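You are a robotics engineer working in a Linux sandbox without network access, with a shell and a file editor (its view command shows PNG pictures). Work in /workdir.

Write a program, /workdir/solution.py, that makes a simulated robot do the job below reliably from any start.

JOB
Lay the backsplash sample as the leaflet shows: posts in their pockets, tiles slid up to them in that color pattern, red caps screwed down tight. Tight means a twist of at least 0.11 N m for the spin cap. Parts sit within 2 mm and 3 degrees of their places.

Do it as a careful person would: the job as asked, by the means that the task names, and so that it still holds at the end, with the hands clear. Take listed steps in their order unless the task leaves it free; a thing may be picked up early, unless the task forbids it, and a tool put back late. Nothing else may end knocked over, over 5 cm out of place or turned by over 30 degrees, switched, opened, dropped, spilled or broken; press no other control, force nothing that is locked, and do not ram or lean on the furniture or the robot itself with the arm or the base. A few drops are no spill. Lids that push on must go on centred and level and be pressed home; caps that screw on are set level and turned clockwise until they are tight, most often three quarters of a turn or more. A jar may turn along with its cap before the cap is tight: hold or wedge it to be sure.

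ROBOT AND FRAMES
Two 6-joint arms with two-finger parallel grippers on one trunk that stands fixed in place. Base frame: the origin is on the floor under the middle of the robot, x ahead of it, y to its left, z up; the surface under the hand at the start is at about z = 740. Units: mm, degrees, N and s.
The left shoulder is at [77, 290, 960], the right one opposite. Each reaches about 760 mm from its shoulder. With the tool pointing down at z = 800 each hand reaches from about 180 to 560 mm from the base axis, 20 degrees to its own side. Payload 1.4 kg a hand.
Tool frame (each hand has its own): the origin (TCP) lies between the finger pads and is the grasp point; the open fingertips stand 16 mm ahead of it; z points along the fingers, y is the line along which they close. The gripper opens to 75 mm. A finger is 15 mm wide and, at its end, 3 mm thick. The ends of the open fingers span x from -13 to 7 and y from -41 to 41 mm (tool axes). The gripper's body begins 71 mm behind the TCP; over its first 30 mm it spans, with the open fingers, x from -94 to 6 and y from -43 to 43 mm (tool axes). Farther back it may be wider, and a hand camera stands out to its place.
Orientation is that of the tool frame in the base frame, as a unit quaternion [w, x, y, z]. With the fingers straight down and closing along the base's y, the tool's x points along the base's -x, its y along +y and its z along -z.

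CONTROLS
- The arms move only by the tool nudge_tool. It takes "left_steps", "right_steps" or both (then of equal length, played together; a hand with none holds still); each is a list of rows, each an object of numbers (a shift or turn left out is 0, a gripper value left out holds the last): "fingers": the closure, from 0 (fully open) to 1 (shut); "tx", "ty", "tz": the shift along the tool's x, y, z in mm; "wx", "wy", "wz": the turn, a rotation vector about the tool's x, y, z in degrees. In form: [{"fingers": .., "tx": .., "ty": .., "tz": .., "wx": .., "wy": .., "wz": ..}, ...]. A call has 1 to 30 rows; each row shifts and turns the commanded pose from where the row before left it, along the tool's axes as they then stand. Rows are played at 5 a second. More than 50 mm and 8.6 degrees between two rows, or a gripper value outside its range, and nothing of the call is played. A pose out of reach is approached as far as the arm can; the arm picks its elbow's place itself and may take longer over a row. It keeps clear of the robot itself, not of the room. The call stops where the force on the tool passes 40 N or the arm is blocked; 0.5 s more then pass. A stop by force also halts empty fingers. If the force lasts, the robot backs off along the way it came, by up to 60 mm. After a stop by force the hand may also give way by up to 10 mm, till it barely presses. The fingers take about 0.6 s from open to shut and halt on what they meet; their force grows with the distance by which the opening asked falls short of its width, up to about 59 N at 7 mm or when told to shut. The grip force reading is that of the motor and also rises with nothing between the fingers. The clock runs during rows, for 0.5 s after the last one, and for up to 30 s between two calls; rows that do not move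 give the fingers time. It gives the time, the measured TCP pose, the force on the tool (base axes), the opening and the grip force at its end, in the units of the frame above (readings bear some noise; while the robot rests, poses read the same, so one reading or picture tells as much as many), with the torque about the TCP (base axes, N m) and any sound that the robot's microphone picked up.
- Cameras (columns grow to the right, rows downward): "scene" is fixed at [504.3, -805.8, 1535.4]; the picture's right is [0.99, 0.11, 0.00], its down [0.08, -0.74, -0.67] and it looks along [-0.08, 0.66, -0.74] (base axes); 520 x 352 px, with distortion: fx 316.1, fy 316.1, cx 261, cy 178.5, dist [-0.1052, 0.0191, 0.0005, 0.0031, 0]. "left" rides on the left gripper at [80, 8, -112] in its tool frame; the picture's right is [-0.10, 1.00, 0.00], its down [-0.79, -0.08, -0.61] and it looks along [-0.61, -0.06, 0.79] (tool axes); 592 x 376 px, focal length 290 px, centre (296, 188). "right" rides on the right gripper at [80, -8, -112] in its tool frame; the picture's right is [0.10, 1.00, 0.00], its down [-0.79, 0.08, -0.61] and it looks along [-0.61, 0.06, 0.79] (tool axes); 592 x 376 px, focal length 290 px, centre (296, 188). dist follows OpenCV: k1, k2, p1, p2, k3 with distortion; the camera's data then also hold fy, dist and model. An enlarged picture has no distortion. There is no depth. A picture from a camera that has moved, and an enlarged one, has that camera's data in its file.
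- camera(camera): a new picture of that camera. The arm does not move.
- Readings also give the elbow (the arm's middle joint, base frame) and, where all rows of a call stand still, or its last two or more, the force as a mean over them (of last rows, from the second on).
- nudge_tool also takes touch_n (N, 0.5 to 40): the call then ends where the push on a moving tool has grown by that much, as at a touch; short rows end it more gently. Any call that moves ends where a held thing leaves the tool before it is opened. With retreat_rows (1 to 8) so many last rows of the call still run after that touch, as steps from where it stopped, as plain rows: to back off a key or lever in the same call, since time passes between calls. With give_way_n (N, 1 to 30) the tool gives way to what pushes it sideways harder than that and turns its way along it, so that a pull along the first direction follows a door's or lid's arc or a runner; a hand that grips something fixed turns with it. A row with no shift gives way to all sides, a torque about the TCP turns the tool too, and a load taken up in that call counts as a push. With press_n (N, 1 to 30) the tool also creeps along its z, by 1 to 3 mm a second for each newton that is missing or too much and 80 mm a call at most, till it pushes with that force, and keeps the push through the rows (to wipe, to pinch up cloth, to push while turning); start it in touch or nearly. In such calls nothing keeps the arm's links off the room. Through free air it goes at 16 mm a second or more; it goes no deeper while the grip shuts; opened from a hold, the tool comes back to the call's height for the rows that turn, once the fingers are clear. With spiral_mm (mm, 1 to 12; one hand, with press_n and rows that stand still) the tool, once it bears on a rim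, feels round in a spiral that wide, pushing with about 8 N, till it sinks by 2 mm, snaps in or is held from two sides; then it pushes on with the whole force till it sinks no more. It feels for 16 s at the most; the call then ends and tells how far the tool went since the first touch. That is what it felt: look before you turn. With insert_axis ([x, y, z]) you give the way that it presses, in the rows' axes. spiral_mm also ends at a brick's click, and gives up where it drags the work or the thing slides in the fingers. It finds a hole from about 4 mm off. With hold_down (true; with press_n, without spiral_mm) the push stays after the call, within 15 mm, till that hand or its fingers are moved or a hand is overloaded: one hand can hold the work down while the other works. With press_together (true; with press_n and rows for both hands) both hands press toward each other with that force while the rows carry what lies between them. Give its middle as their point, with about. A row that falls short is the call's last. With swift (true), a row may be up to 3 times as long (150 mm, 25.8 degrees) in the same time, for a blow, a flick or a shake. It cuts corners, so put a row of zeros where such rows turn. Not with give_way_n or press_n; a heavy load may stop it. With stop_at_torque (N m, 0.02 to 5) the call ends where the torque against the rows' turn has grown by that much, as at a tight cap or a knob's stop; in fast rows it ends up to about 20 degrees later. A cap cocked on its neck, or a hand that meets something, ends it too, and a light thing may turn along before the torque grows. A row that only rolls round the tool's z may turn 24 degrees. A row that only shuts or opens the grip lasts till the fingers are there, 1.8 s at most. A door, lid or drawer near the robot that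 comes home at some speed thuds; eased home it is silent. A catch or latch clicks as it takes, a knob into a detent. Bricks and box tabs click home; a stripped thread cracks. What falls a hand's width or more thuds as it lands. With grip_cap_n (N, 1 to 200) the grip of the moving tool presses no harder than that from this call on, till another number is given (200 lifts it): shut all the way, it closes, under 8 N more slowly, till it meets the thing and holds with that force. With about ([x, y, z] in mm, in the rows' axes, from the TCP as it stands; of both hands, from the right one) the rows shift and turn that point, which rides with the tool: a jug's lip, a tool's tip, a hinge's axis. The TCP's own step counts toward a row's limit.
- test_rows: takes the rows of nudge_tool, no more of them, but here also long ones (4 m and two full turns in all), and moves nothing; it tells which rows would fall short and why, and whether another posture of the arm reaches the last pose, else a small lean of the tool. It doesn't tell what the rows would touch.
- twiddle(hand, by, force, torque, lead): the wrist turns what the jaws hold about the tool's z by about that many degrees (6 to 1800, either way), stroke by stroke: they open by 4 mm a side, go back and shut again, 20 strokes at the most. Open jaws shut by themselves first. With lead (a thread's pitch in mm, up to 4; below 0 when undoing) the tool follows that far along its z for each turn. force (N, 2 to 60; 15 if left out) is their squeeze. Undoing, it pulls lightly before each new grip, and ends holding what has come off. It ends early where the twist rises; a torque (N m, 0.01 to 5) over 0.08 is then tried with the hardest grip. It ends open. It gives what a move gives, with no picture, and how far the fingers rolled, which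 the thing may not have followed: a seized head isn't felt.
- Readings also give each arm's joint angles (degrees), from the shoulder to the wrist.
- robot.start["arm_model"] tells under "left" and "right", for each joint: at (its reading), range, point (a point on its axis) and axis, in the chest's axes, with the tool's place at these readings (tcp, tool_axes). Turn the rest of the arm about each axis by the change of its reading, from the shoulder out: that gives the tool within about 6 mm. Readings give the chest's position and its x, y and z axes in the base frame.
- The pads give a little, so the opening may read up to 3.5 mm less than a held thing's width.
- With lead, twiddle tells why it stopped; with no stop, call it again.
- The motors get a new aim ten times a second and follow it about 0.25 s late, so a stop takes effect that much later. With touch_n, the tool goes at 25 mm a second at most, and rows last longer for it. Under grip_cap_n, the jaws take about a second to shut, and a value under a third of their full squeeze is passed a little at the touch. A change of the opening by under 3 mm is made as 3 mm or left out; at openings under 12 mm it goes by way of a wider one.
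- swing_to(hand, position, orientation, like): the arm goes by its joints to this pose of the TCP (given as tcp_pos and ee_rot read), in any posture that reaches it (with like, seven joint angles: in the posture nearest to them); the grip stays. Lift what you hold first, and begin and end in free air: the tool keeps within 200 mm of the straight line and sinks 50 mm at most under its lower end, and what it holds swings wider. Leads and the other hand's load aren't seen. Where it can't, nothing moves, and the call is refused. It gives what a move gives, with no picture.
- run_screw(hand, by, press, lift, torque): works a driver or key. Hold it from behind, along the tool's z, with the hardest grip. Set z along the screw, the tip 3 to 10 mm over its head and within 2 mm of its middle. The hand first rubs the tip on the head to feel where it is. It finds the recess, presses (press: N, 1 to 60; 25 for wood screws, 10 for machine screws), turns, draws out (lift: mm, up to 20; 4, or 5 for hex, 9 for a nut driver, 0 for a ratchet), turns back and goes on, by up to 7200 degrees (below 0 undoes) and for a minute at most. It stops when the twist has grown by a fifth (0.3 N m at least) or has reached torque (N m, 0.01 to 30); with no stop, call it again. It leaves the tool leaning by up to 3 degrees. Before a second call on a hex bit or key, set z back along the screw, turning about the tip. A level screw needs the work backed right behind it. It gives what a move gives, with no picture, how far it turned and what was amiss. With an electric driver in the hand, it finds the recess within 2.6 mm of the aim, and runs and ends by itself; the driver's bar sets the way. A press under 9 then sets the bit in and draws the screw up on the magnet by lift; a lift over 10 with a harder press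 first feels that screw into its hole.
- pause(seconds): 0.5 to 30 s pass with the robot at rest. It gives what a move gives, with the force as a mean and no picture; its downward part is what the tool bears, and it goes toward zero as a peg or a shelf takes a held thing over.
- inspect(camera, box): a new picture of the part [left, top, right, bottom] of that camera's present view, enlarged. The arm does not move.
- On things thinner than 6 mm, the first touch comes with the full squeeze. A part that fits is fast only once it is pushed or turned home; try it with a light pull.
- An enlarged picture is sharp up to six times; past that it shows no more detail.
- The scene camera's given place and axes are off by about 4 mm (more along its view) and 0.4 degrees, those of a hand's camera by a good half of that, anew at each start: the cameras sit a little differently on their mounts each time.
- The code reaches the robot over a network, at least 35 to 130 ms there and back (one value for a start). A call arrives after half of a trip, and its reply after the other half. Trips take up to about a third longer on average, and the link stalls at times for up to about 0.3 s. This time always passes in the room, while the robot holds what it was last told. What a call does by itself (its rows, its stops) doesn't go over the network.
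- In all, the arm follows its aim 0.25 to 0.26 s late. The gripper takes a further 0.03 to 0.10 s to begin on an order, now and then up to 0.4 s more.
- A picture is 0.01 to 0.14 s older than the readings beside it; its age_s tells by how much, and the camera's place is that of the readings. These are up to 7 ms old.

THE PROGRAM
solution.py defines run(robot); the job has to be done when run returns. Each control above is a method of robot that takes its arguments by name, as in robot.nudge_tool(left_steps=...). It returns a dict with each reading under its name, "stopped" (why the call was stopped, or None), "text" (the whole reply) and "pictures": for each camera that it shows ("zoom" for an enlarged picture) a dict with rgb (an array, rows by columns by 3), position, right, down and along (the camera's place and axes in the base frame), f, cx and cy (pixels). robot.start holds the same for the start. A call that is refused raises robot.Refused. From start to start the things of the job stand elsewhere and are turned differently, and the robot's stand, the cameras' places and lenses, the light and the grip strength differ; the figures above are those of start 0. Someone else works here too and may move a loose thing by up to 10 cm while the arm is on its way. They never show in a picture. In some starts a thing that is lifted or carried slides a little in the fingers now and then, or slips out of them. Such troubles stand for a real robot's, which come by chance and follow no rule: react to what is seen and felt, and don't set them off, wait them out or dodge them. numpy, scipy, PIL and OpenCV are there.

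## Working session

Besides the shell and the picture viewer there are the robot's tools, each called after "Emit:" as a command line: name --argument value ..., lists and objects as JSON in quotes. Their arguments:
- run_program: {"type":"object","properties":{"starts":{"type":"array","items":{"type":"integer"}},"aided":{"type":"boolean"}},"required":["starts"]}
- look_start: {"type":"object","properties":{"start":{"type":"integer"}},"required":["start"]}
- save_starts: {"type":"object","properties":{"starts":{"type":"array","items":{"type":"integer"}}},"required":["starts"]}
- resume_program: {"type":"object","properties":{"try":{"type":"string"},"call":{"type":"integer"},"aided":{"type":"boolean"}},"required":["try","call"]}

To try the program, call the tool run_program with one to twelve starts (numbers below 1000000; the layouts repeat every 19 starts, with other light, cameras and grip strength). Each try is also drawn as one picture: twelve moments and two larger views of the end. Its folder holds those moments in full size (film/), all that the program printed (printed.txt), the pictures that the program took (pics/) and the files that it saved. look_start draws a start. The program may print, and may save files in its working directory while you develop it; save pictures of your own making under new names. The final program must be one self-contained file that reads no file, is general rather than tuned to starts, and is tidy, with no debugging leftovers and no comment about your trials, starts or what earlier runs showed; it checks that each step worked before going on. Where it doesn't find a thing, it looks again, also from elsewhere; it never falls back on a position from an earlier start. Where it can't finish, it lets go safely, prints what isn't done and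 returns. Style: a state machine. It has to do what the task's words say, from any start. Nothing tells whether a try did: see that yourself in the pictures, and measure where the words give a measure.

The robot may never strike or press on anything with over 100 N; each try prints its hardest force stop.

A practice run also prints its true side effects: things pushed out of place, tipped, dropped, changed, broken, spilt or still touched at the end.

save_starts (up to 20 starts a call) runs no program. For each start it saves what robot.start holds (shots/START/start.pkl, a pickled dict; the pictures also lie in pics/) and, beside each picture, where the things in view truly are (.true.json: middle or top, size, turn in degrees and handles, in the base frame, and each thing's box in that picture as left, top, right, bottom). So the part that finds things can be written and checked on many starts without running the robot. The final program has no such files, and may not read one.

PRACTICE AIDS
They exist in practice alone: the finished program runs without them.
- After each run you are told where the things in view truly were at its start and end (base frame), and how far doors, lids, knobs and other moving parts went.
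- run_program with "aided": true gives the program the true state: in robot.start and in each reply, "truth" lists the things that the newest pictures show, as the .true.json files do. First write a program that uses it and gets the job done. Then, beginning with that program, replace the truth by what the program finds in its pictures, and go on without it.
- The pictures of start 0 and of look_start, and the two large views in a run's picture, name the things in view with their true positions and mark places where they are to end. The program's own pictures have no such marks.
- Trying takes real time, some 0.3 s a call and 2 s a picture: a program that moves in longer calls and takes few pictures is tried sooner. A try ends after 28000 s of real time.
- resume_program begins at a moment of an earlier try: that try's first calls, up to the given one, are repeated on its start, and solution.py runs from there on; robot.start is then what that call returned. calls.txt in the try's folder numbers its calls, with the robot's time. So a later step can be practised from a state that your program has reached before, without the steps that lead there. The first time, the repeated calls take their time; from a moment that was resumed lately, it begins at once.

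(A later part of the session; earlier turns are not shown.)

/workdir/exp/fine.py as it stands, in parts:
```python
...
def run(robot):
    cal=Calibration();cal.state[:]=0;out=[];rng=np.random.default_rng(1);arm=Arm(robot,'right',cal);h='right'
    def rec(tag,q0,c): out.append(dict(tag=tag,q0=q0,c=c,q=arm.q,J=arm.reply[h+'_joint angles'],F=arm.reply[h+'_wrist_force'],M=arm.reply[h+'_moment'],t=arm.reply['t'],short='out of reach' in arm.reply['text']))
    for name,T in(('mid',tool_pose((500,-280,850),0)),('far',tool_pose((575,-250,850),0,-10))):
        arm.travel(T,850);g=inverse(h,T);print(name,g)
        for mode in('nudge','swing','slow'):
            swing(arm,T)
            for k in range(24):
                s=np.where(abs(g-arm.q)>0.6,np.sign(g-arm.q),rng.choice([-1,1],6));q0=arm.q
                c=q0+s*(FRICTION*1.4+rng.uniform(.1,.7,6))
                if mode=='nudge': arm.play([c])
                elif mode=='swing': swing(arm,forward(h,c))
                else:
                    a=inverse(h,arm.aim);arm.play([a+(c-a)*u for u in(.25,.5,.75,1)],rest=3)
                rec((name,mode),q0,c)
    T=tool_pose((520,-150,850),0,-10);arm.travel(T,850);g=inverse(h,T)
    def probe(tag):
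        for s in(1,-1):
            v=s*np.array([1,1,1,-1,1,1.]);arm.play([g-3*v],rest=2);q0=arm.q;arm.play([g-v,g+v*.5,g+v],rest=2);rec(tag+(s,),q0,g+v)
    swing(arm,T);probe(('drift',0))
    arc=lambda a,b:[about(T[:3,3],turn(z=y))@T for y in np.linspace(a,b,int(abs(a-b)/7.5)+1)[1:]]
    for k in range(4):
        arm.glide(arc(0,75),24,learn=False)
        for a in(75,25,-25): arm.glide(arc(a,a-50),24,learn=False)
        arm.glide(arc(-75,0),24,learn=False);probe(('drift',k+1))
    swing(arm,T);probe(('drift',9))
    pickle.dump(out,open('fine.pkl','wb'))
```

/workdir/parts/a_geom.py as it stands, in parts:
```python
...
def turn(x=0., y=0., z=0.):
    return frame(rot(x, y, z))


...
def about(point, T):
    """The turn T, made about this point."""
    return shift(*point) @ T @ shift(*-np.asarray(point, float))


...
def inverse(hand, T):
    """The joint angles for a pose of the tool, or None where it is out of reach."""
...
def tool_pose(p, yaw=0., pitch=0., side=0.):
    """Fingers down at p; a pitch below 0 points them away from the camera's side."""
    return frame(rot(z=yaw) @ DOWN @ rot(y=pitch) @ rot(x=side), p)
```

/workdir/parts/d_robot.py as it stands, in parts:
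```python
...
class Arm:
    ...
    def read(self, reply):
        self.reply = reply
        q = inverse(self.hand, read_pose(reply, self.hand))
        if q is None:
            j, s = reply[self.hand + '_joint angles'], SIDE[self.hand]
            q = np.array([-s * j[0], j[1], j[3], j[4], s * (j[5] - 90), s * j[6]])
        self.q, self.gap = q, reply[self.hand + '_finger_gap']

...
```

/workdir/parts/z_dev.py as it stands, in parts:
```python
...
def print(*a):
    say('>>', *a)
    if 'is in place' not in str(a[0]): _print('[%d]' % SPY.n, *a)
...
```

Emit:
run_program --starts '[4,10]'

```text
start 4: the program crashed; ended at 100 s after 77 calls; force stops 0; side effects: none; picture: runs/019_start4/film.png
truly, at the start (base frame, mm): tile backer board middle [534.0, -80.0, 749.0], turned -80.0 degrees; green long tile middle [610.0, -395.0, 758.0], turned -90.0 degrees; white long tile middle [610.0, 242.0, 758.0], turned -99.0 degrees; green long tile middle [531.0, 255.0, 758.0], turned -99.0 degrees; white half tile middle [530.0, -395.0, 758.0], turned -90.0 degrees; blue half tile middle [450.0, -395.0, 758.0], turned -90.0 degrees; leveling post middle [402.0, 180.0, 762.0], turned 149.0 degrees; leveling post middle [501.0, -491.0, 762.0], turned 49.0 degrees; spin cap middle [334.0, 198.0, 759.0], turned -14.0 degrees; spin cap middle [333.0, -479.0, 758.0], turned 137.0 degrees; left tile board middle [496.0, 261.0, 747.0], turned -99.0 degrees; right tile board middle [495.0, -395.0, 747.0], turned -90.0 degrees
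truly, at the end (base frame, mm): tile backer board middle [534.0, -80.0, 749.0], turned -80.0 degrees; green long tile middle [610.0, -395.0, 758.0], turned -90.0 degrees; white long tile middle [610.0, 242.0, 758.0], turned -99.0 degrees; green long tile middle [531.0, 255.0, 758.0], turned -99.0 degrees; white half tile middle [530.0, -395.0, 758.0], turned -90.0 degrees; blue half tile middle [450.0, -395.0, 758.0], turned -90.0 degrees; leveling post middle [402.0, 180.0, 762.0], turned 149.0 degrees; leveling post middle [501.0, -491.0, 762.0], turned 49.0 degrees; spin cap middle [334.0, 198.0, 759.0], turned -14.0 degrees; right tile board middle [495.0, -395.0, 747.0], turned -90.0 degrees; left tile board middle [496.0, 261.0, 747.0], turned -99.0 degrees; tile leaflet middle [890.0, -140.0, 873.0], turned -101.0 degrees
mid [ 2.36624799 53.94228145 55.52717232 70.53054623 -0.         -2.36624799]
Traceback (most recent call last):
  File "solution.py", line 847, in run
    arm.travel(T,850);g=inverse(h,T);print(name,g)
    ~~~~~~~~~~^^^^^^^
  File "solution.py", line 791, in travel
    before, q = q, self.needed(pose)
                   ~~~~~~~~~~~^^^^^^
  File "solution.py", line 693, in needed
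    raise Setback(f'a pose is out of the {self.hand} arm\'s reach')
<run_path>.Setback: a pose is out of the right arm's reach

start 10: the program crashed; ended at 99 s after 77 calls; force stops 0; side effects: none; picture: runs/019_start10/film.png
truly, at the start (base frame, mm): tile backer board middle [545.0, -120.0, 749.0], turned 91.0 degrees; green long tile middle [600.0, -473.0, 758.0], turned -98.0 degrees; white long tile middle [653.0, 188.0, 758.0], turned -92.0 degrees; green long tile middle [573.0, 191.0, 758.0], turned -92.0 degrees; white half tile middle [521.0, -462.0, 758.0], turned -98.0 degrees; blue half tile middle [441.0, -452.0, 758.0], turned -98.0 degrees; leveling post middle [442.0, 277.0, 764.0], turned 15.0 degrees; leveling post middle [354.0, -421.0, 764.0], turned 127.0 degrees; spin cap middle [506.0, 271.0, 760.0], turned 156.0 degrees; spin cap middle [457.0, -537.0, 760.0], turned -176.0 degrees; right tile board middle [486.0, -458.0, 747.0], turned -98.0 degrees; left tile board middle [538.0, 193.0, 747.0], turned -92.0 degrees
truly, at the end (base frame, mm): tile backer board middle [545.0, -120.0, 749.0], turned 91.0 degrees; green long tile middle [600.0, -473.0, 758.0], turned -98.0 degrees; white long tile middle [653.0, 188.0, 758.0], turned -92.0 degrees; green long tile middle [573.0, 191.0, 758.0], turned -92.0 degrees; white half tile middle [521.0, -462.0, 758.0], turned -98.0 degrees; blue half tile middle [441.0, -452.0, 758.0], turned -98.0 degrees; leveling post middle [442.0, 277.0, 764.0], turned 15.0 degrees; leveling post middle [354.0, -421.0, 764.0], turned 127.0 degrees; spin cap middle [506.0, 271.0, 760.0], turned 156.0 degrees; spin cap middle [457.0, -537.0, 760.0], turned -176.0 degrees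; right tile board middle [486.0, -458.0, 747.0], turned -98.0 degrees; tile leaflet middle [892.0, -166.0, 873.0], turned -102.0 degrees; left tile board middle [538.0, 193.0, 747.0], turned -92.0 degrees
mid [ 2.36624799 53.94228145 55.52717232 70.53054623 -0.         -2.36624799]
Traceback (most recent call last):
  File "solution.py", line 847, in run
    arm.travel(T,850);g=inverse(h,T);print(name,g)
    ~~~~~~~~~~^^^^^^^
  File "solution.py", line 791, in travel
    before, q = q, self.needed(pose)
                   ~~~~~~~~~~~^^^^^^
  File "solution.py", line 693, in needed
    raise Setback(f'a pose is out of the {self.hand} arm\'s reach')
<run_path>.Setback: a pose is out of the right arm's reach
```

```bash
cd /workdir && sed -i 's/tool_pose((575,-250,850),0,-10)/tool_pose((561,-250,850),0,-10)/; s/tool_pose((520,-150,850),0,-10)/tool_pose((480,-170,850),0,-10)/' exp/fine.py; python3 - <<'E'
exec(open('parts/a_geom.py').read())
T=tool_pose((480,-170,850),0,-10)
for y in(-75,0,75): print(inverse('right',about(T[:3,3],turn(z=y))@T))
E
cat parts/a_geom.py parts/b_shapes.py parts/c_vision.py parts/d_robot.py exp/fine.py > solution.py
```

```text
[ 15.31462349  41.51401461  76.53844416  62.00301754  -9.99984768
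 -90.31947696]
[ 16.65856393  41.99062619  75.96137775  52.45973803  -2.85332491
 -16.41920886]
[18.76463067 41.74771787 76.21976338 56.43543579  8.30013563 55.82892742]
```

```bash
cd /workdir; ls; cat build.sh; wc -l parts/*; cat exp/fine.py
```

```text
__pycache__
build.sh
exp
mont.py
parts
pics
runs
shots
solution.py
src
start0
tmp
#!/bin/bash
# ./build.sh [final]
cd /workdir; cat parts/a_geom.py parts/b_shapes.py parts/c_vision.py parts/d_robot.py parts/e_plan.py parts/f_job.py > solution.py
if [ "$1" != final ]; then cat parts/z_dev.py "$@" >> solution.py; fi
python3 -m py_compile solution.py
  173 parts/a_geom.py
  111 parts/b_shapes.py
  283 parts/c_vision.py
  271 parts/d_robot.py
  321 parts/e_plan.py
  467 parts/f_job.py
  129 parts/z_dev.py
 1755 total
import pickle
def swing(arm,T):
    x,y,z,w=Rotation.from_matrix(T[:3,:3]).as_quat().tolist()
    arm.read(arm.robot.swing_to(hand=arm.hand,position=T[:3,3].tolist(),orientation=[w,x,y,z],like=list(arm.reply[arm.hand+'_joint angles'])));arm.aim=T
def run(robot):
    cal=Calibration();cal.state[:]=0;out=[];rng=np.random.default_rng(1);arm=Arm(robot,'right',cal);h='right'
    def rec(tag,q0,c): out.append(dict(tag=tag,q0=q0,c=c,q=arm.q,J=arm.reply[h+'_joint angles'],F=arm.reply[h+'_wrist_force'],M=arm.reply[h+'_moment'],t=arm.reply['t'],short='out of reach' in arm.reply['text']))
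    for name,T in(('mid',tool_pose((500,-280,850),0)),('far',tool_pose((561,-250,850),0,-10))):
        arm.travel(T,850);g=inverse(h,T);print(name,g)
        for mode in('nudge','swing','slow'):
            swing(arm,T)
            for k in range(24):
                s=np.where(abs(g-arm.q)>0.6,np.sign(g-arm.q),rng.choice([-1,1],6));q0=arm.q
                c=q0+s*(FRICTION*1.4+rng.uniform(.1,.7,6))
                if mode=='nudge': arm.play([c])
                elif mode=='swing': swing(arm,forward(h,c))
                else:
                    a=inverse(h,arm.aim);arm.play([a+(c-a)*u for u in(.25,.5,.75,1)],rest=3)
                rec((name,mode),q0,c)
    T=tool_pose((480,-170,850),0,-10);arm.travel(T,850);g=inverse(h,T)
    def probe(tag):
        for s in(1,-1):
            v=s*np.array([1,1,1,-1,1,1.]);arm.play([g-3*v],rest=2);q0=arm.q;arm.play([g-v,g+v*.5,g+v],rest=2);rec(tag+(s,),q0,g+v)
    swing(arm,T);probe(('drift',0))
    arc=lambda a,b:[about(T[:3,3],turn(z=y))@T for y in np.linspace(a,b,int(abs(a-b)/7.5)+1)[1:]]
    for k in range(4):
        arm.glide(arc(0,75),24,learn=False)
        for a in(75,25,-25): arm.glide(arc(a,a-50),24,learn=False)
        arm.glide(arc(-75,0),24,learn=False);probe(('drift',k+1))
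    swing(arm,T);probe(('drift',9))
    pickle.dump(out,open('fine.pkl','wb'))
```

```bash
cd /workdir; cat parts/d_robot.py
```

```text
# ---------------------------------------------------------------- the robot

FULL_GAP = 75.
ROW_SHIFT, ROW_TURN, MAX_ROWS = 48., 8.3, 30
FRICTION = np.array([0.25, 0.7, 0.5, 0.4, 0.45, 0.45])
MID_POSTURE = np.array([0., 35., 90., 50., 0., 0.])


class Setback(Exception):
    """A step did not go as planned."""


def read_pose(reply, hand):
    w, x, y, z = reply[hand + '_ee_rot']
    return frame(Rotation.from_quat([x, y, z, w]).as_matrix(), reply[hand + '_tcp_pos'])


def camera_pose(picture):
    U, _, V = np.linalg.svd(np.array([picture['right'], picture['down'], picture['along']]).T)
    return frame(U @ V, picture['position'])


def joint_error(q, terms):
    """How far the joints truly stand from their readings: an offset and a slope for each, and the wrist's sag."""
    error = terms[:6] + terms[6:12] * np.radians(q - MID_POSTURE)
    error[3] += terms[12] * np.radians(q[1] + q[2] + q[3] - 180)
    return error


class Calibration:
    """A Kalman filter over both arms' joint errors and the board's place, fed with pictures of the board."""
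    TERMS = {'left': slice(0, 13), 'right': slice(13, 26)}
    VIEW_NOISE = np.diag([0.8, 0.8, 0.8, 0.25, 0.25, 0.2]) ** 2

    def __init__(self):
        mean = np.r_[np.zeros(6), -0.5, -0.5, -0.5, 0., -2., 0., -1.5]
        spread = np.r_[1., 1.5, 1.5, 2., 2., 2.5, np.full(7, 0.8)]
        self.state = np.r_[mean, mean, np.zeros(3)]
        self.covariance = np.diag(np.r_[spread, spread, np.zeros(3)] ** 2)
        self.knows_board = False

    @property
    def board(self):
        return flat(*self.state[26:28], BOARD_TOP, self.state[28])

    def update(self, view, result):
        seen = view.arm.mount @ inv(view.camera) @ result.pose
        moved = apart(result.pose, self.board) > 40 or abs(wrap(yaw_of(result.pose) - self.state[28])) > 12
        if not self.knows_board or moved or not self.correct(view, seen, result, 60):
            self.state[26:] = *result.pose[:2, 3], yaw_of(result.pose)
            self.covariance[26:] = self.covariance[:, 26:] = 0
            self.covariance[26:, 26:] = np.diag([50., 50., 10.]) ** 2
            self.knows_board = self.correct(view, seen, result, np.inf)

    def correct(self, view, seen, result, gate):
        def miss(x):
            tool = forward(view.arm.hand, view.q + joint_error(view.q, x[self.TERMS[view.arm.hand]]))
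            return twist(inv(flat(*x[26:28], BOARD_TOP, x[28])) @ tool @ seen)

        P = self.covariance + np.diag(np.r_[np.zeros(26), 0.3, 0.3, 0.1] ** 2)
        x = self.state
        for _ in range(3):
            r = miss(x)
            H = np.array([(miss(x + 0.01 * e) - r) / 0.01 for e in np.eye(len(x))]).T
            S = H @ P @ H.T + np.linalg.inv(result.information) + self.VIEW_NOISE
            innovation = -r - H @ (self.state - x)
            gain = P @ H.T @ np.linalg.inv(S)
            x = self.state + gain @ innovation
        if innovation @ np.linalg.solve(S, innovation) > gate:
            return False
        self.state, self.covariance = x, P - gain @ S @ gain.T
        return True


def rows_between(A, B):
    """The rows of nudge_tool that lead straight from one commanded pose to another."""
    way, spin = B[:3, 3] - A[:3, 3], rotvec(A[:3, :3].T @ B[:3, :3])
    count = int(max(1, np.ceil(norm(way) / ROW_SHIFT), np.ceil(norm(spin) / ROW_TURN)))
    poses = [frame(A[:3, :3] @ rot(*spin * s), A[:3, 3] + way * s) for s in np.linspace(0, 1, count + 1)]
    return [dict(zip(('tx', 'ty', 'tz', 'wx', 'wy', 'wz'), map(float, twist(inv(P) @ Q))))
            for P, Q in zip(poses, poses[1:])]


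class Arm:
    """One arm. Poses given to it and taken from it are true ones, as far as the calibration knows."""

    def __init__(self, robot, hand, calibration):
        self.robot, self.hand, self.calibration = robot, hand, calibration
        self.read(robot.start)
        self.aim, self.aim_known = read_pose(robot.start, hand), False
        self.mount = inv(self.aim) @ camera_pose(robot.start['pictures'][hand])
        self.lag = {1: FRICTION.copy(), -1: -FRICTION}
        self.first_view = View(robot.start['pictures'][hand], self)
        self.mount_known, self.blind, self.caution = False, {}, 0.

    def read(self, reply):
        self.reply = reply
        q = inverse(self.hand, read_pose(reply, self.hand))
        if q is None:
            j, s = reply[self.hand + '_joint angles'], SIDE[self.hand]
            q = np.array([-s * j[0], j[1], j[3], j[4], s * (j[5] - 90), s * j[6]])
        self.q, self.gap = q, reply[self.hand + '_finger_gap']

    def error(self, q):
        return joint_error(q, self.calibration.state[Calibration.TERMS[self.hand]])

    def true_pose(self, q):
        return forward(self.hand, q + self.error(q))

    @property
    def pose(self):
        return self.true_pose(self.q)

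    def joints_for(self, T, margin=0.):
        """The joint readings at which the tool is truly at T, or None where they pass the joints' ranges."""
        q = inverse(self.hand, T)
        if q is None:
            return None
        q = q - self.error(q - self.error(q))
        return q if np.all(q > JOINT_LOW + margin) and np.all(q < JOINT_HIGH - margin) else None

    def needed(self, T):
        q = self.joints_for(T)
        if q is None:
            raise Setback(f'a pose is out of the {self.hand} arm\'s reach')
        return q

    def raised(self, T, z):
        """T brought up to this height, and drawn toward the shoulder if the reach asks for it."""
        inward = arm_root(self.hand) - T[:3, 3]
        inward[2] = 0
        for pull in range(0, 120, 4):
            higher = shift(*(UP * max(z - T[2, 3], 0) + inward * pull / norm(inward))) @ T
            if self.joints_for(higher) is not None:
                return higher
        raise Setback(f'the {self.hand} arm finds no way up')

    # -- moving

    def play(self, path, gap=None, rest=1, **options):
        """Commands these joint angles in turn, with the fingers at this gap."""
        rows = []
        for q in path:
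            goal = forward(self.hand, q)
            rows += rows_between(self.aim, goal)
            self.aim = goal
        rows += [{'tx': 0.}] * rest
        if gap is not None:
            rows[0] = dict(rows[0], fingers=float(np.clip(1 - gap / FULL_GAP, 0, 1)))
        for first in range(0, len(rows), MAX_ROWS):
            self.read(self.robot.nudge_tool(**{self.hand + '_steps': rows[first:first + MAX_ROWS]}, **options))
            if self.reply['stopped'] or 'out of reach' in self.reply['text']:
                wanted, self.aim, self.aim_known = self.aim, read_pose(self.reply, self.hand), False
                if self.reply['stopped']:
                    raise Setback(f'the {self.hand} arm was stopped: {self.reply["stopped"]}')
                if first + MAX_ROWS < len(rows) or norm(wanted[:3, 3] - self.aim[:3, 3]) > 15:
                    self.caution += 5
                    raise Setback(f'the {self.hand} arm fell short of its way')

    def settle(self):
        """Gives the arm an absolute command, after a call that was stopped or fell short."""
        if self.aim_known:
            return
        here = forward(self.hand, self.q)
        x, y, z, w = Rotation.from_matrix(here[:3, :3]).as_quat().tolist()
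        self.read(self.robot.swing_to(hand=self.hand, position=here[:3, 3].tolist(), orientation=[w, x, y, z],
                                      like=list(self.reply[self.hand + '_joint angles'])))
        self.aim, self.aim_known = here, not self.reply['stopped']

    def lead(self, way):
        """How far ahead the command has to lie for the joints to go this way against their friction."""
        moves = abs(way) > np.array([0.04, 0.04, 0.04, 0.1, 0.1, 0.1])
        return np.where(moves, np.where(way > 0, self.lag[1], self.lag[-1]), (self.lag[1] + self.lag[-1]) / 2)

    def glide(self, poses, step=15., gap=None, learn=True, **options):
        """Goes through these poses on straight lines, so many mm a row."""
        path, here, q = [], self.pose, self.q
        for goal in poses:
            change = twist(inv(here) @ goal)
            count = int(max(1, np.ceil(norm(change[:3]) / step), np.ceil(norm(change[3:]) / min(step / 3, 7.6))))
            for s in np.arange(1, count + 1) / count:
                before, q = q, self.needed(here @ untwist(s * change))
                path.append(q + self.lead(q - before))
            here = goal
        start = self.q
        self.play(path, gap, **options)
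        if learn:
            for sign in (1, -1):
                moved = (sign * (self.q - start) > 0.3) & (sign * (q - before) > 0.1)
                felt = np.clip(sign * (path[-1] - self.q), 0, 2.5 * FRICTION) * sign
                self.lag[sign] += 0.5 * moved * (felt - self.lag[sign])

    def miss(self, T, point=(0., 0., 10.)):
        """How far the fingertips are from where T puts them, and the turn that is left, in base axes."""
        here = self.pose
        return np.r_[apply(T, point) - apply(here, point), rotvec(T[:3, :3] @ here[:3, :3].T)]

    def reach(self, T, tolerance=1., tries=4, step=15., gap=None):
        for _ in range(tries):
            self.glide([T], step, gap)
            miss, gap = self.miss(T), None
            if norm(miss[:3]) < tolerance and norm(miss[3:]) < 0.5 * tolerance:
                return
        if norm(miss[:3]) > tolerance + 6:
            self.aim_known = False
            raise Setback(f'the {self.hand} hand stays {norm(miss[:3]):.0f} mm from its aim')

    def travel(self, T, height, gap=None):
        """Goes up to this height, across by the joints, and down to T. A gap is given only with empty fingers."""
        self.settle()
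        ends = [self.needed(self.raised(pose, height)) for pose in (self.pose, T)]
        way = twist(inv(self.true_pose(ends[0])) @ self.true_pose(ends[1]))
        rows = max(norm(way[:3]) / 40, abs(ends[1] - ends[0]).max() / 7)
        count = int(np.ceil(rows)) + 1
        ease = lambda s: s - 0.5 * np.sin(2 * np.pi * s) / (2 * np.pi) * min(1, 4 / count)
        poses = [self.raised(self.true_pose(ends[0] + ease(k / count) * (ends[1] - ends[0])), height)
                 for k in range(count + 1)]
        path, q = [], self.q
        up, down = poses[0][2, 3] - self.pose[2, 3], poses[-1][2, 3] - T[2, 3]
        rise = [self.raised(self.pose, z) for z in np.arange(self.pose[2, 3] + 15, poses[0][2, 3], 25)]
        sink = [self.raised(T, z) for z in np.arange(T[2, 3], poses[-1][2, 3] - 1, 25)[::-1]]
        for pose in rise + poses[:1] * int(up > 1) + poses + sink + [T] * int(down <= 1):
            before, q = q, self.needed(pose)
            path.append(q + self.lead(q - before))
        self.play(path, gap, **({} if gap is None else {'grip_cap_n': 200.}))

    def rise(self, z, gap=None):
        """Goes straight up to this height."""
        here = self.pose
        if z > here[2, 3] + 1:
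            self.glide([self.raised(here, level) for level in np.linspace(here[2, 3], z, 4)[1:]], 15, gap)

    def grip(self, force):
        self.play([], 0., 5, grip_cap_n=float(force))

    def release(self, gap):
        """Takes the push off what the fingers hold, and opens them."""
        self.play([self.q])
        self.play([], gap, 2)

    # -- seeing

    def look(self):
        return View(self.robot.camera(camera=self.hand)['pictures'][self.hand], self)

    def zoom(self, points, margin=5.):
        """An enlarged picture that holds these points."""
        size = np.array(self.first_view.rgb.shape[1::-1], float)
        seen = apply(inv(self.pose @ self.mount), points)
        pixels = np.clip(self.first_view.project(seen), 0, size)
        extent = np.ptp(pixels, axis=0) + 2 * margin * self.first_view.f / max(seen[:, 2].mean(), 30)
        half = size / 2 * np.clip((extent / size).max(), 0.18, 0.95)
        middle = np.clip((pixels.min(0) + pixels.max(0)) / 2, half, size - half)
        box = [int(round(v)) for v in (*(middle - half), *(middle + half))]
        return View(self.robot.inspect(camera=self.hand, box=box)['pictures']['zoom'], self)

    def in_sight(self, T, gap, points):
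        """Which of these points the camera would see with the tool at T."""
        view = self.first_view
        if gap not in self.blind:
            self.blind[gap] = view.shade([apply(inv(self.mount), solid) for solid in gripper_solids(gap)], 3.)
        return view.sample(self.blind[gap], view.project(apply(inv(T @ self.mount), points))[None], 255)[0] == 0

    def find_mount(self, view):
        """Finds how the camera sits on the hand, from the outline of the open fingers."""
        result = fit(finger_shape(view.gap), [view], view.tool, (2.5, 2.5, 2.5, 0.25, 0.25, 0.25), (7, 4, 2, 1),
                     masks=[np.zeros(view.rgb.shape[:2], np.uint8)])
        if result.good(0.75, 150):
            self.mount, self.mount_known = inv(result.pose) @ view.camera, True
```

Emit:
run_program --starts '[4,10]'

```text
start 4: the program ran to its end; ended at 301 s after 200 calls; force stops 0; side effects: none; picture: runs/020_start4/film.png
truly, at the start (base frame, mm): tile backer board middle [534.0, -80.0, 749.0], turned -80.0 degrees; green long tile middle [610.0, -395.0, 758.0], turned -90.0 degrees; white long tile middle [610.0, 242.0, 758.0], turned -99.0 degrees; green long tile middle [531.0, 255.0, 758.0], turned -99.0 degrees; white half tile middle [530.0, -395.0, 758.0], turned -90.0 degrees; blue half tile middle [450.0, -395.0, 758.0], turned -90.0 degrees; leveling post middle [402.0, 180.0, 762.0], turned 149.0 degrees; leveling post middle [501.0, -491.0, 762.0], turned 49.0 degrees; spin cap middle [334.0, 198.0, 759.0], turned -14.0 degrees; spin cap middle [333.0, -479.0, 758.0], turned 137.0 degrees; left tile board middle [496.0, 261.0, 747.0], turned -99.0 degrees; right tile board middle [495.0, -395.0, 747.0], turned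 -90.0 degrees
truly, at the end (base frame, mm): tile backer board middle [534.0, -80.0, 749.0], turned -80.0 degrees; green long tile middle [610.0, -395.0, 758.0], turned -90.0 degrees; white long tile middle [610.0, 242.0, 758.0], turned -99.0 degrees; green long tile middle [531.0, 255.0, 758.0], turned -99.0 degrees; white half tile middle [530.0, -395.0, 758.0], turned -90.0 degrees; blue half tile middle [450.0, -395.0, 758.0], turned -90.0 degrees; leveling post middle [402.0, 180.0, 762.0], turned 149.0 degrees; spin cap middle [334.0, 198.0, 759.0], turned -14.0 degrees; right tile board middle [495.0, -395.0, 747.0], turned -90.0 degrees; left tile board middle [496.0, 261.0, 747.0], turned -99.0 degrees; tile leaflet middle [890.0, -140.0, 873.0], turned -101.0 degrees
mid [ 2.36624799 53.94228145 55.52717232 70.53054623 -0.         -2.36624799]
far [ 5.54046514 61.97806362 39.4491904  68.61852686 -0.960638   -5.45680497]

start 10: the program ran to its end; ended at 299 s after 200 calls; force stops 0; side effects: none; picture: runs/020_start10/film.png
truly, at the start (base frame, mm): tile backer board middle [545.0, -120.0, 749.0], turned 91.0 degrees; green long tile middle [600.0, -473.0, 758.0], turned -98.0 degrees; white long tile middle [653.0, 188.0, 758.0], turned -92.0 degrees; green long tile middle [573.0, 191.0, 758.0], turned -92.0 degrees; white half tile middle [521.0, -462.0, 758.0], turned -98.0 degrees; blue half tile middle [441.0, -452.0, 758.0], turned -98.0 degrees; leveling post middle [442.0, 277.0, 764.0], turned 15.0 degrees; leveling post middle [354.0, -421.0, 764.0], turned 127.0 degrees; spin cap middle [506.0, 271.0, 760.0], turned 156.0 degrees; spin cap middle [457.0, -537.0, 760.0], turned -176.0 degrees; right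 tile board middle [486.0, -458.0, 747.0], turned -98.0 degrees; left tile board middle [538.0, 193.0, 747.0], turned -92.0 degrees
truly, at the end (base frame, mm): tile backer board middle [545.0, -120.0, 749.0], turned 91.0 degrees; green long tile middle [600.0, -473.0, 758.0], turned -98.0 degrees; white long tile middle [653.0, 188.0, 758.0], turned -92.0 degrees; green long tile middle [573.0, 191.0, 758.0], turned -92.0 degrees; blue half tile middle [441.0, -452.0, 758.0], turned -98.0 degrees; leveling post middle [442.0, 277.0, 764.0], turned 15.0 degrees; leveling post middle [354.0, -421.0, 764.0], turned 127.0 degrees; spin cap middle [506.0, 271.0, 760.0], turned 156.0 degrees; spin cap middle [457.0, -537.0, 760.0], turned -176.0 degrees; right tile board middle [486.0, -458.0, 747.0], turned -98.0 degrees; left tile board middle [538.0, 193.0, 747.0], turned -92.0 degrees; tile leaflet middle [892.0, -166.0, 873.0], turned -102.0 degrees
mid [ 2.36624799 53.94228145 55.52717232 70.53054623 -0.         -2.36624799]
far [ 5.54046514 61.97806362 39.4491904  68.61852686 -0.960638   -5.45680497]
```

```bash
cd /workdir; cat parts/f_job.py
```

```text
# ---------------------------------------------------------------- the job

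CRUISE, LOOKOUT = 836., 960.
VIEWPOINTS = [
    ('left', 290, 40, 0, 10), ('left', 260, 220, 0, 12), ('left', 260, 400, 0, 12),
    ('right', 260, -540, 0, 12), ('right', 260, -360, 0, 12), ('right', 290, -170, 0, 10),
    ('right', 430, -150, 0, -3), ('right', 430, -450, 0, -3), ('right', 330, -430, -70, 8), ('right', 350, -250, 70, 8),
    ('left', 350, 200, -70, 8), ('left', 420, 100, 0, -3), ('left', 430, 300, 0, -3), ('left', 330, 300, 70, 8),
]
FIRST_ROUND = 6
PATIENCE = 16
TIGHT, IDLE_TWIST = 0.22, 0.09


class State(Enum):
    SURVEY = auto()
    PLAN = auto()
    APPROACH = auto()
    DRAW_NEARER = auto()
    GRASP = auto()
    PUT = auto()
    PUT_BACK = auto()
    CHECK = auto()
    SLIDE = auto()
    SCREW = auto()
    RECOVER = auto()
    FINISH = auto()


class Job:
    """The state machine: each state is the method of its name, and gives the next one."""

    def __init__(self, robot):
        self.robot, self.calibration = robot, Calibration()
        self.arms = [Arm(robot, hand, self.calibration) for hand in SIDE]
        self.arm, self.parked = self.arms[0], {self.arms[1]}
        self.sightings, self.vacated, self.placed, self.done = [], [], {}, set()
        self.route = self.held = self.grip = self.origin = self.focus = None
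        self.tries = self.fumbles = 0

    def run(self):
        state = State.SURVEY
        while state:
            try:
                state = getattr(self, state.name.lower())()
            except (Setback, self.robot.Refused) as trouble:
                print(f'Setback in {state.name}: {trouble}.')
                self.tries += 1
                state = State.RECOVER if self.tries < PATIENCE else State.FINISH

    # -- what is known

    @property
    def board(self):
        return self.calibration.board

    def on_board(self, but=None):
        return [Thing(slot.kind, self.board @ pose) for slot, pose in self.placed.items() if slot != but]

    def loose(self):
        """The sightings that are believed: the best borne out, as many as are needed, and none inside another."""
        room = Counter(slot.kind for slot in SLOTS if slot not in self.placed)
        kept = []
        for thing in sorted(self.sightings, key=lambda t: -t.credit):
            if room[thing.kind] > 0 and not any(thing.overlaps(other) for other in kept):
                kept.append(thing)
                room[thing.kind] -= 1
        return kept

    def others(self, thing=None):
        return [other for other in self.loose() if other is not thing] + self.on_board()

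    def open_slots(self):
        stage = next((stage for stage in STAGES if not self.done.issuperset(stage)), [])
        return [slot for slot in stage if slot not in self.done]

    def missing(self):
        return Counter(slot.kind for slot in self.open_slots() if slot not in self.placed) \
            - Counter(thing.kind for thing in self.loose())

    def forget(self, thing):
        self.sightings = [other for other in self.sightings if not other.overlaps(thing)]

    # -- looking

    def note(self, view, within=np.inf):
        """Notes the loose things that a picture shows, and gives those sightings."""
        fresh = []
        for kind, result in find_parts(view, {slot.kind for slot in SLOTS if slot not in self.placed}, slack=1.5):
            thing = Thing(kind, result.pose, result.support ** 4 * result.length)
            hidden = any(thing.overlaps(other) and result.pose[2, 3] < other.pose[2, 3] + 5 for other in self.on_board())
            if result.support < 0.8 or hidden or apart(result.pose, view.camera) > within:
                continue
            known = next((t for t in self.sightings if t.kind == kind and apart(t.pose, thing.pose) < 28), None)
            if known is None:
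                self.sightings.append(thing)
            else:
                known.pose = thing.pose if within < np.inf or thing.credit > known.credit / 2 else known.pose
                known.credit += thing.credit
            fresh.append(known or thing)
        return fresh

    def track(self, thing, spread, covers=(), also=(), support=0.65):
        """Measures a thing in an enlarged picture, near its pose or these others. Gives None where it is at none."""
        shape, guesses = SHAPES[thing.kind], [thing.pose, *also]
        view = self.arm.zoom(np.concatenate([Thing(thing.kind, guess).corners for guess in guesses]), 7.)
        masks = [view.hidden([solid for other in covers for solid in other.solids])]
        for reaches in ((4, 2.5, 1.5, 1), (8, 6, 4, 2.5, 1.5, 1)):
            fits = [fit(shape, [view], guess, spread, reaches, masks=masks) for guess in guesses]
            fits = [result for result in fits if result.good(support, 0.4 * sum(shape.size))]
            if fits:
                return max(fits, key=lambda result: result.support - 0.01 * result.surprise).pose
        return None

    def locate_board(self, also=()):
        """The board's pose as the hand at work sees it from where it is."""
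        view = self.arm.look()
        masks = [view.hidden([solid for thing in self.others() + list(also) for solid in thing.solids])]
        result = fit(SHAPES['board'], [view], self.board, (6, 6, 6, 2, 2, 2), (8, 4, 2, 1), masks=masks)
        if result.good(0.7, 200):
            self.calibration.update(view, result)
        elif 0 < result.support < 0.4:
            self.calibration.knows_board = False
            raise Setback('the board is not where it was')
        return fit(SHAPES['board'], [view], self.board, (3, 3, 3, 0.7, 0.7, 0.5), (3, 1.5, 1), masks=masks).pose

    def measure(self, slot, *also):
        """Looks at the thing in a slot, as last known or at these poses. Gives its pose on the board, or None."""
        arm, gap, T = find_vantage(self.arms, self.arm, Thing(slot.kind, self.board @ self.placed[slot]), 62.)
        self.use(arm).travel(T, T[2, 3], gap)
        board = self.locate_board()
        tall = [other for other in self.on_board(but=slot) if other.kind in ('post', 'cap') and slot.row]
        pose = self.track(Thing(slot.kind, board @ self.placed[slot]), (3, 5, 2, 3, 3, 3), tall,
                          [board @ other for other in also], 0.75)
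        return None if pose is None else inv(board) @ pose

    # -- moving

    def use(self, arm):
        """Takes this arm for the work, with the other one out of its way."""
        for other in self.arms:
            if other is not arm:
                self.park(other)
        self.arm = arm
        self.parked.discard(arm)
        return arm

    def park(self, arm):
        if arm not in self.parked:
            self.arm, side = arm, SIDE[arm.hand]
            arm.travel(tool_pose((270, 460 * side, LOOKOUT - 20), 20 * side), 880.)
            self.parked.add(arm)

    def shove(self, face, length, obstacles, relocate):
        """Pushes a tile's face with the fingertips. relocate gives the face as it is seen from just above it."""
        arm, gap, touch = find_shove(self.arms, self.arm, face, length, obstacles)
        touch = inv(face) @ touch
        self.use(arm).travel(arm.raised(face @ shift(-10) @ touch, (face @ touch)[2, 3] + 20), CRUISE - 15, gap)
        face = relocate()
        arm.reach(face @ shift(-10, 0, 12) @ touch, 1.5, 2)
        arm.reach(face @ shift(-10, 0, 0.5) @ touch, 1., 3, 8)
        arm.glide([face @ shift(length) @ touch], 6, learn=False)
        arm.glide([face @ shift(length - 16, 0, 3) @ touch], 8, learn=False)
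        arm.rise(arm.pose[2, 3] + 35)

    # -- the states

    def survey(self):
        """Looks over the table until the board and the things that are needed next are known."""
        first = not self.sightings and not self.placed
        viewpoints = list(VIEWPOINTS)
        if self.focus is not None:
            x, y = self.focus[:2, 3]
            viewpoints.sort(key=lambda v: np.hypot(v[1] + 100 - x, v[2] - y))
        views = []
        for number, (hand, x, y, yaw, pitch) in enumerate(viewpoints, 1):
            arm = self.use(next(arm for arm in self.arms if arm.hand == hand))
            if not arm.mount_known:
                arm.find_mount(arm.first_view)
            arm.travel(tool_pose((x, y, LOOKOUT), yaw, pitch), 900., 0. if arm.mount_known else FULL_GAP)
            views.append(arm.look())
            if not arm.mount_known:
                arm.find_mount(views[-1])
            if first or not self.calibration.knows_board:
                result = find_board(views[-1])
                if result:
                    self.calibration.update(views[-1], result)
            if number >= FIRST_ROUND or not first:
                while views:
                    self.note(views.pop())
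                if self.calibration.knows_board and not self.missing():
                    return State.PLAN
        print('Not found:', ', '.join(self.missing()) if self.calibration.knows_board else 'the board')
        return State.FINISH

    def plan(self):
        """Chooses the next slot in the leaflet's order, the thing for it, and the way there."""
        slots = self.open_slots()
        self.tries += 1
        if not slots or self.tries > PATIENCE:
            return State.FINISH
        if self.missing() or not self.calibration.knows_board:
            return State.SURVEY
        for slot in slots:
            if slot in self.placed:
                self.route = Route(0., None, slot)
                return State.CHECK
        things = sorted(self.loose(), key=lambda thing: thing.pose[0, 3])
        if slots[0].row:
            pairings = [[(next(thing for thing in things if thing.kind == slot.kind), slot) for slot in slots]]
        else:
            alike = [thing for thing in things if thing.kind == slots[0].kind]
            pairings = [list(zip(order, slots)) for order in itertools.permutations(alike)]
        plans = [[find_route(self.arms, thing, slot, self.board, self.others(thing), self.vacated)
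                  for thing, slot in pairing] for pairing in pairings]
        routes = [route for route in min(plans, key=lambda plan: sum(min(route.cost, 99) for route in plan))
                  if route.cost < np.inf]
        if not routes:
            for route in plans[0]:
                self.forget(route.thing)
            raise Setback(f'there is no way to bring a {slots[0].kind} to its place')
        self.route = min(routes, key=lambda route: (apart(route.thing.pose, self.board) > 220, route.thing.pose[0, 3]))
        return State.APPROACH

    def approach(self):
        """Goes over the chosen thing and sees whether it is still there."""
        route, thing = self.route, self.route.thing
        if route.draw:
            arm, gap, T = find_vantage(self.arms, self.arm, thing, CRUISE - thing.pose[2, 3])
        else:
            arm, gap = route.arm, handling(thing.kind).opening
            T = arm.raised(best_take(arm, thing, route.grip, points_of(self.others(thing)))[1] @ route.grip, CRUISE)
        self.use(arm).travel(T, CRUISE, gap)
        before, view = thing.pose, arm.look()
        if thing not in self.note(view, 280.):
            result = refine(thing.kind, [view], before, before[2, 3], slack=1.5)
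            if not result.good(0.75, 0.5 * sum(SHAPES[thing.kind].size)):
                print(f'No {thing.kind} is where it was seen.')
                self.sightings.remove(thing)
                self.focus = before
                return State.PLAN
            thing.pose = result.pose
        turned = 0. if thing.kind == 'cap' else abs(wrap(yaw_of(thing.pose) - yaw_of(before), 180))
        if apart(thing.pose, before) > 22 or turned > 12:
            return State.PLAN
        if thing.kind == 'cap':
            thing.pose = thing.pose @ turn(z=yaw_of(before) - yaw_of(thing.pose))
        return State.DRAW_NEARER if route.draw else State.GRASP

    def draw_nearer(self):
        """Slides a tile that is out of reach along its rails toward the robot."""
        tile, length = self.route.thing, self.route.draw

        def relocate():
            pose = self.track(tile, (5, 5, 4, 1.5, 1.5, 4))
            if pose is None:
                raise Setback(f'the {tile.kind} is not where it was seen')
            tile.pose = pose
            return toward_robot(tile)

        self.shove(toward_robot(tile), length + 3, points_of(self.others(tile)), relocate)
        self.forget(tile)
        self.sightings.append(Thing(tile.kind, shift(*toward_robot(tile)[:3, 0] * length) @ tile.pose, tile.credit))
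        return State.PLAN

    def grasp(self):
        arm, thing, grip = self.arm, self.route.thing, self.route.grip
        manner = handling(thing.kind)
        cost, thing.pose = best_take(arm, thing, grip, points_of(self.others(thing)), 0.2)
        if cost == np.inf:
            return State.PLAN
        spread = (5, 5, 4, 1.5, 1.5, 4) if thing.kind.endswith('tile') else (5, 5, 4, 3, 3, 6)
        for _ in range(3):
            before = thing.pose
            arm.reach(arm.raised(before @ grip, (before @ grip)[2, 3] + 24), 1.5, 2)
            pose = self.track(thing, spread)
            if pose is None:
                raise Setback(f'the {thing.kind} is not where it was seen')
            thing.pose = pose if thing.kind.endswith('tile') or tilt_of(pose) > 6 else levelled(pose, pose[2, 3])
            if apart(pose, before) < 5:
                break
        arm.reach(thing.pose @ grip, 1., 4, 10)
        arm.grip(manner.force)
        if abs(arm.gap - manner.width) > 4:
            raise Setback(f'the fingers closed to {arm.gap} mm on the {thing.kind}')
        self.held, self.grip, self.origin, self.fumbles = thing, inv(thing.pose) @ arm.pose, thing.pose, 0
        if thing.kind.endswith('tile'):
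            self.vacated.append(thing.pose[:3, 3])
        self.forget(thing)
        return State.PUT

    def in_hand(self):
        """Measures how the held thing sits between the fingers."""
        arm, thing = self.arm, self.held
        thing.pose = arm.pose @ inv(self.grip)
        pose = self.track(thing, (4, 4, 4, 4, 4, 4)) if abs(arm.gap - handling(thing.kind).width) < 5 else None
        if pose is None:
            raise Setback(f'the {thing.kind} is not in the hand as it was taken')
        thing.pose, self.grip = pose, inv(pose) @ arm.pose

    def put(self):
        """Carries the held thing to its slot, or to the board's margin, and lets it go there."""
        arm, thing, route = self.arm, self.held, self.route
        obstacles = points_of([other for other in self.others() if thing.kind != 'cap' or other.kind != 'post'])
        way = best_put(arm, thing.kind, self.grip, self.board, route.ways, obstacles, 0.4)[1]
        if way is None:
            raise Setback(f'the {thing.kind} cannot be put down in this grip')
        hover = self.board @ way[0] @ self.grip
        arm.travel(arm.raised(hover, hover[2, 3] + 22), CRUISE)
        for attempt in range(5):
            self.in_hand()
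            board = self.locate_board([thing])
            miss = twist(inv(board @ way[0]) @ thing.pose)
            if attempt and norm(miss[:2]) < 1.5 and abs(miss[2]) < 2.5 and norm(miss[3:]) < 1.5:
                break
            arm.reach(board @ way[0] @ self.grip, 0.8, 4, 10)
        arm.glide([board @ pose @ self.grip for pose in way[1:]], 3, learn=False)
        if thing.kind == 'cap' and not route.aside:
            self.feel_for_stem(board @ way[-1])
        rest = arm.pose @ inv(self.grip)
        arm.release(handling(thing.kind).release)
        self.held = None
        if route.aside:
            self.sightings.append(Thing(thing.kind, levelled(rest, BOARD_TOP), thing.credit))
        else:
            slot = route.slot
            self.placed[slot] = shift(slot.x, slot.row * ROW_ENTRY, THREAD_START * (slot.kind == 'cap')) if slot.kind != 'post' \
                else slot.home
        arm.rise(arm.pose[2, 3] + 30)
        return State.PLAN if route.aside else State.CHECK

    def put_back(self):
        """Sets the held thing down where it was taken."""
        arm, thing = self.arm, self.held
        resting = self.origin @ self.grip
        arm.travel(arm.raised(resting, resting[2, 3] + 20), CRUISE)
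        arm.glide([shift(z=-3) @ resting], 4, learn=False)
        arm.release(handling(thing.kind).release)
        self.held = None
        self.sightings.append(Thing(thing.kind, self.origin, thing.credit))
        arm.rise(arm.pose[2, 3] + 30)
        return State.PLAN

    def feel_for_stem(self, pressed):
        """Circles with a cap that has landed on the stem's tip, until it slides down."""
        arm = self.arm
        for radius in (3., 5., 7., None):
            if (arm.pose @ inv(self.grip))[2, 3] < pressed[2, 3] + 15:
                return
            if radius:
                arm.glide([pressed @ shift(*point) @ self.grip for point in circle(radius, 8, 10)] + [pressed @ self.grip],
                          6, learn=False)
        raise Setback('the cap does not go over the stem')

    def check(self):
        """Sees whether the thing that was let go sits in its slot; if not, it counts as loose again."""
        slot = self.route.slot
        lane = [shift(slot.x, slot.row * y) for y in np.linspace(ROW_HOME, ROW_ENTRY, 3)]
        pose = self.measure(slot, *lane * abs(slot.row))
        if pose is not None:
            dx, dy, dz = pose[:3, 3] - slot.home[:3, 3]
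            yaw, tilt = abs(wrap(yaw_of(pose), 180)), tilt_of(pose)
            self.placed[slot] = pose
            if slot.kind == 'cap' and np.hypot(dx, dy) < 5 and dz < 14:
                return State.SCREW
            if slot.kind == 'post' and max(abs(dx), abs(dy)) < 2 and dz < 1.6 and tilt < 3 and yaw < 3:
                return self.tick(slot)
            if slot.row and abs(dx) < 2 and yaw < 3 and dz < 3:
                return self.tick(slot) if abs(dy) < 1.3 else State.SLIDE
            self.sightings.append(Thing(slot.kind, self.board @ pose, 1e4))
        self.focus = self.board @ self.placed.pop(slot)
        print(f'The {slot} does not sit as it should.')
        return State.PLAN

    def tick(self, slot):
        print(f'The {slot} is in place.')
        self.done.add(slot)
        self.tries = 0
        return State.PLAN

    def slide(self):
        """Pushes a tile along its lane up to the posts."""
        slot = self.route.slot
        y = self.placed[slot][1, 3]
        face = flat(slot.x, y + slot.row * TILE_WIDTH / 2, 0, -90 * slot.row)
        self.tries += 1
        if self.tries > PATIENCE:
            return State.FINISH
        obstacles = points_of(self.loose() + self.on_board(but=slot))
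        self.shove(self.board @ face, abs(y) - ROW_HOME + 10, obstacles, lambda: self.locate_board() @ face)
        self.placed[slot] = slot.home
        return State.CHECK

    def screw(self):
        """Turns a cap down stroke by stroke until the twist shows that it is tight."""
        slot = self.route.slot
        manner, height = handling('cap'), self.placed[slot][2, 3]
        arm, grip, first, last = find_strokes(self.arms, self.arm, flat(*apply(self.board, slot.home[:3, 3] + 5 * UP), 0))
        self.use(arm).travel(flat(*apply(self.board, (slot.x, 0, height + 24)), first) @ grip, CRUISE, manner.opening)
        pose = self.track(Thing('cap', self.locate_board() @ self.placed[slot]), (3, 3, 2, 2, 2, 3))
        if pose is None:
            raise Setback('the cap is not on its post')
        x, y, top = pose[:3, 3]
        to_go = (height - TILE_HEIGHT) / THREAD_PITCH * 360
        turned, free = 0., [IDLE_TWIST]

        def at(yaw, press=0.):
            return flat(x, y, top - min(turned, to_go) / 360 * THREAD_PITCH - press, yaw) @ grip

        def arc(start, end, press=0.):
            return [at(yaw, press) for yaw in np.linspace(start, end, int(np.ceil(abs(end - start) / 7.5)) + 1)[1:]]

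        while turned < to_go + 720:
            arm.reach(at(first), 1.5, 3, 10)
            arm.grip(manner.force)
            if abs(arm.gap - manner.width) > 3:
                raise Setback(f'the fingers closed to {arm.gap} mm on the cap')
            yaw, tight = first, False
            while yaw > last and not tight:
                step = min(yaw - last, 60 if turned + 60 < to_go - 300 else 15)
                arm.glide(arc(yaw, yaw - step, 4.), 24, learn=False)
                yaw, turned = yaw - step, turned + step
                moment = arm.reply[arm.hand + '_moment'][2]
                tight = moment > TIGHT + min(np.median(free), IDLE_TWIST)
                free.append(moment)
            arm.release(manner.opening)
            if tight:
                break
            arm.glide(arc(last, first), 24)
        arm.rise(arm.pose[2, 3] + 30)
        self.placed[slot] = slot.home
        pose = self.measure(slot, shift(z=4.5) @ slot.home, shift(z=9) @ slot.home)
        if tight and pose is not None and pose[2, 3] < TILE_HEIGHT + 3.8:
            return self.tick(slot)
        raise Setback('the cap is not down tight')

    def recover(self):
        """Frees the hand, finds out what it still holds, and takes the work up again."""
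        arm = self.arm
        arm.play([], rest=3)
        if self.held and abs(arm.gap - handling(self.held.kind).width) > 5:
            print(f'The {self.held.kind} has left the hand.')
            self.held, self.focus = None, arm.pose
        if not self.held and arm.gap > 4:
            arm.release(min(arm.gap + 10, FULL_GAP))
        arm.rise(CRUISE)
        arm.settle()
        self.fumbles += 1
        return State.PLAN if not self.held else State.PUT if self.fumbles < 3 else State.PUT_BACK

    def finish(self):
        """Lets go of what is held, clears the hands and tells what is not done."""
        try:
            if self.held:
                self.put_back()
            for arm in (self.arm, *self.arms):
                self.park(arm)
        except (Setback, self.robot.Refused) as trouble:
            print(f'The hands may not be clear: {trouble}.')
        left = [str(slot) for slot in SLOTS if slot not in self.done]
        print('Not done: ' + ', '.join(left) + '.' if left else 'The sample is laid and both caps are tight.')


def run(robot):
    Job(robot).run()
```

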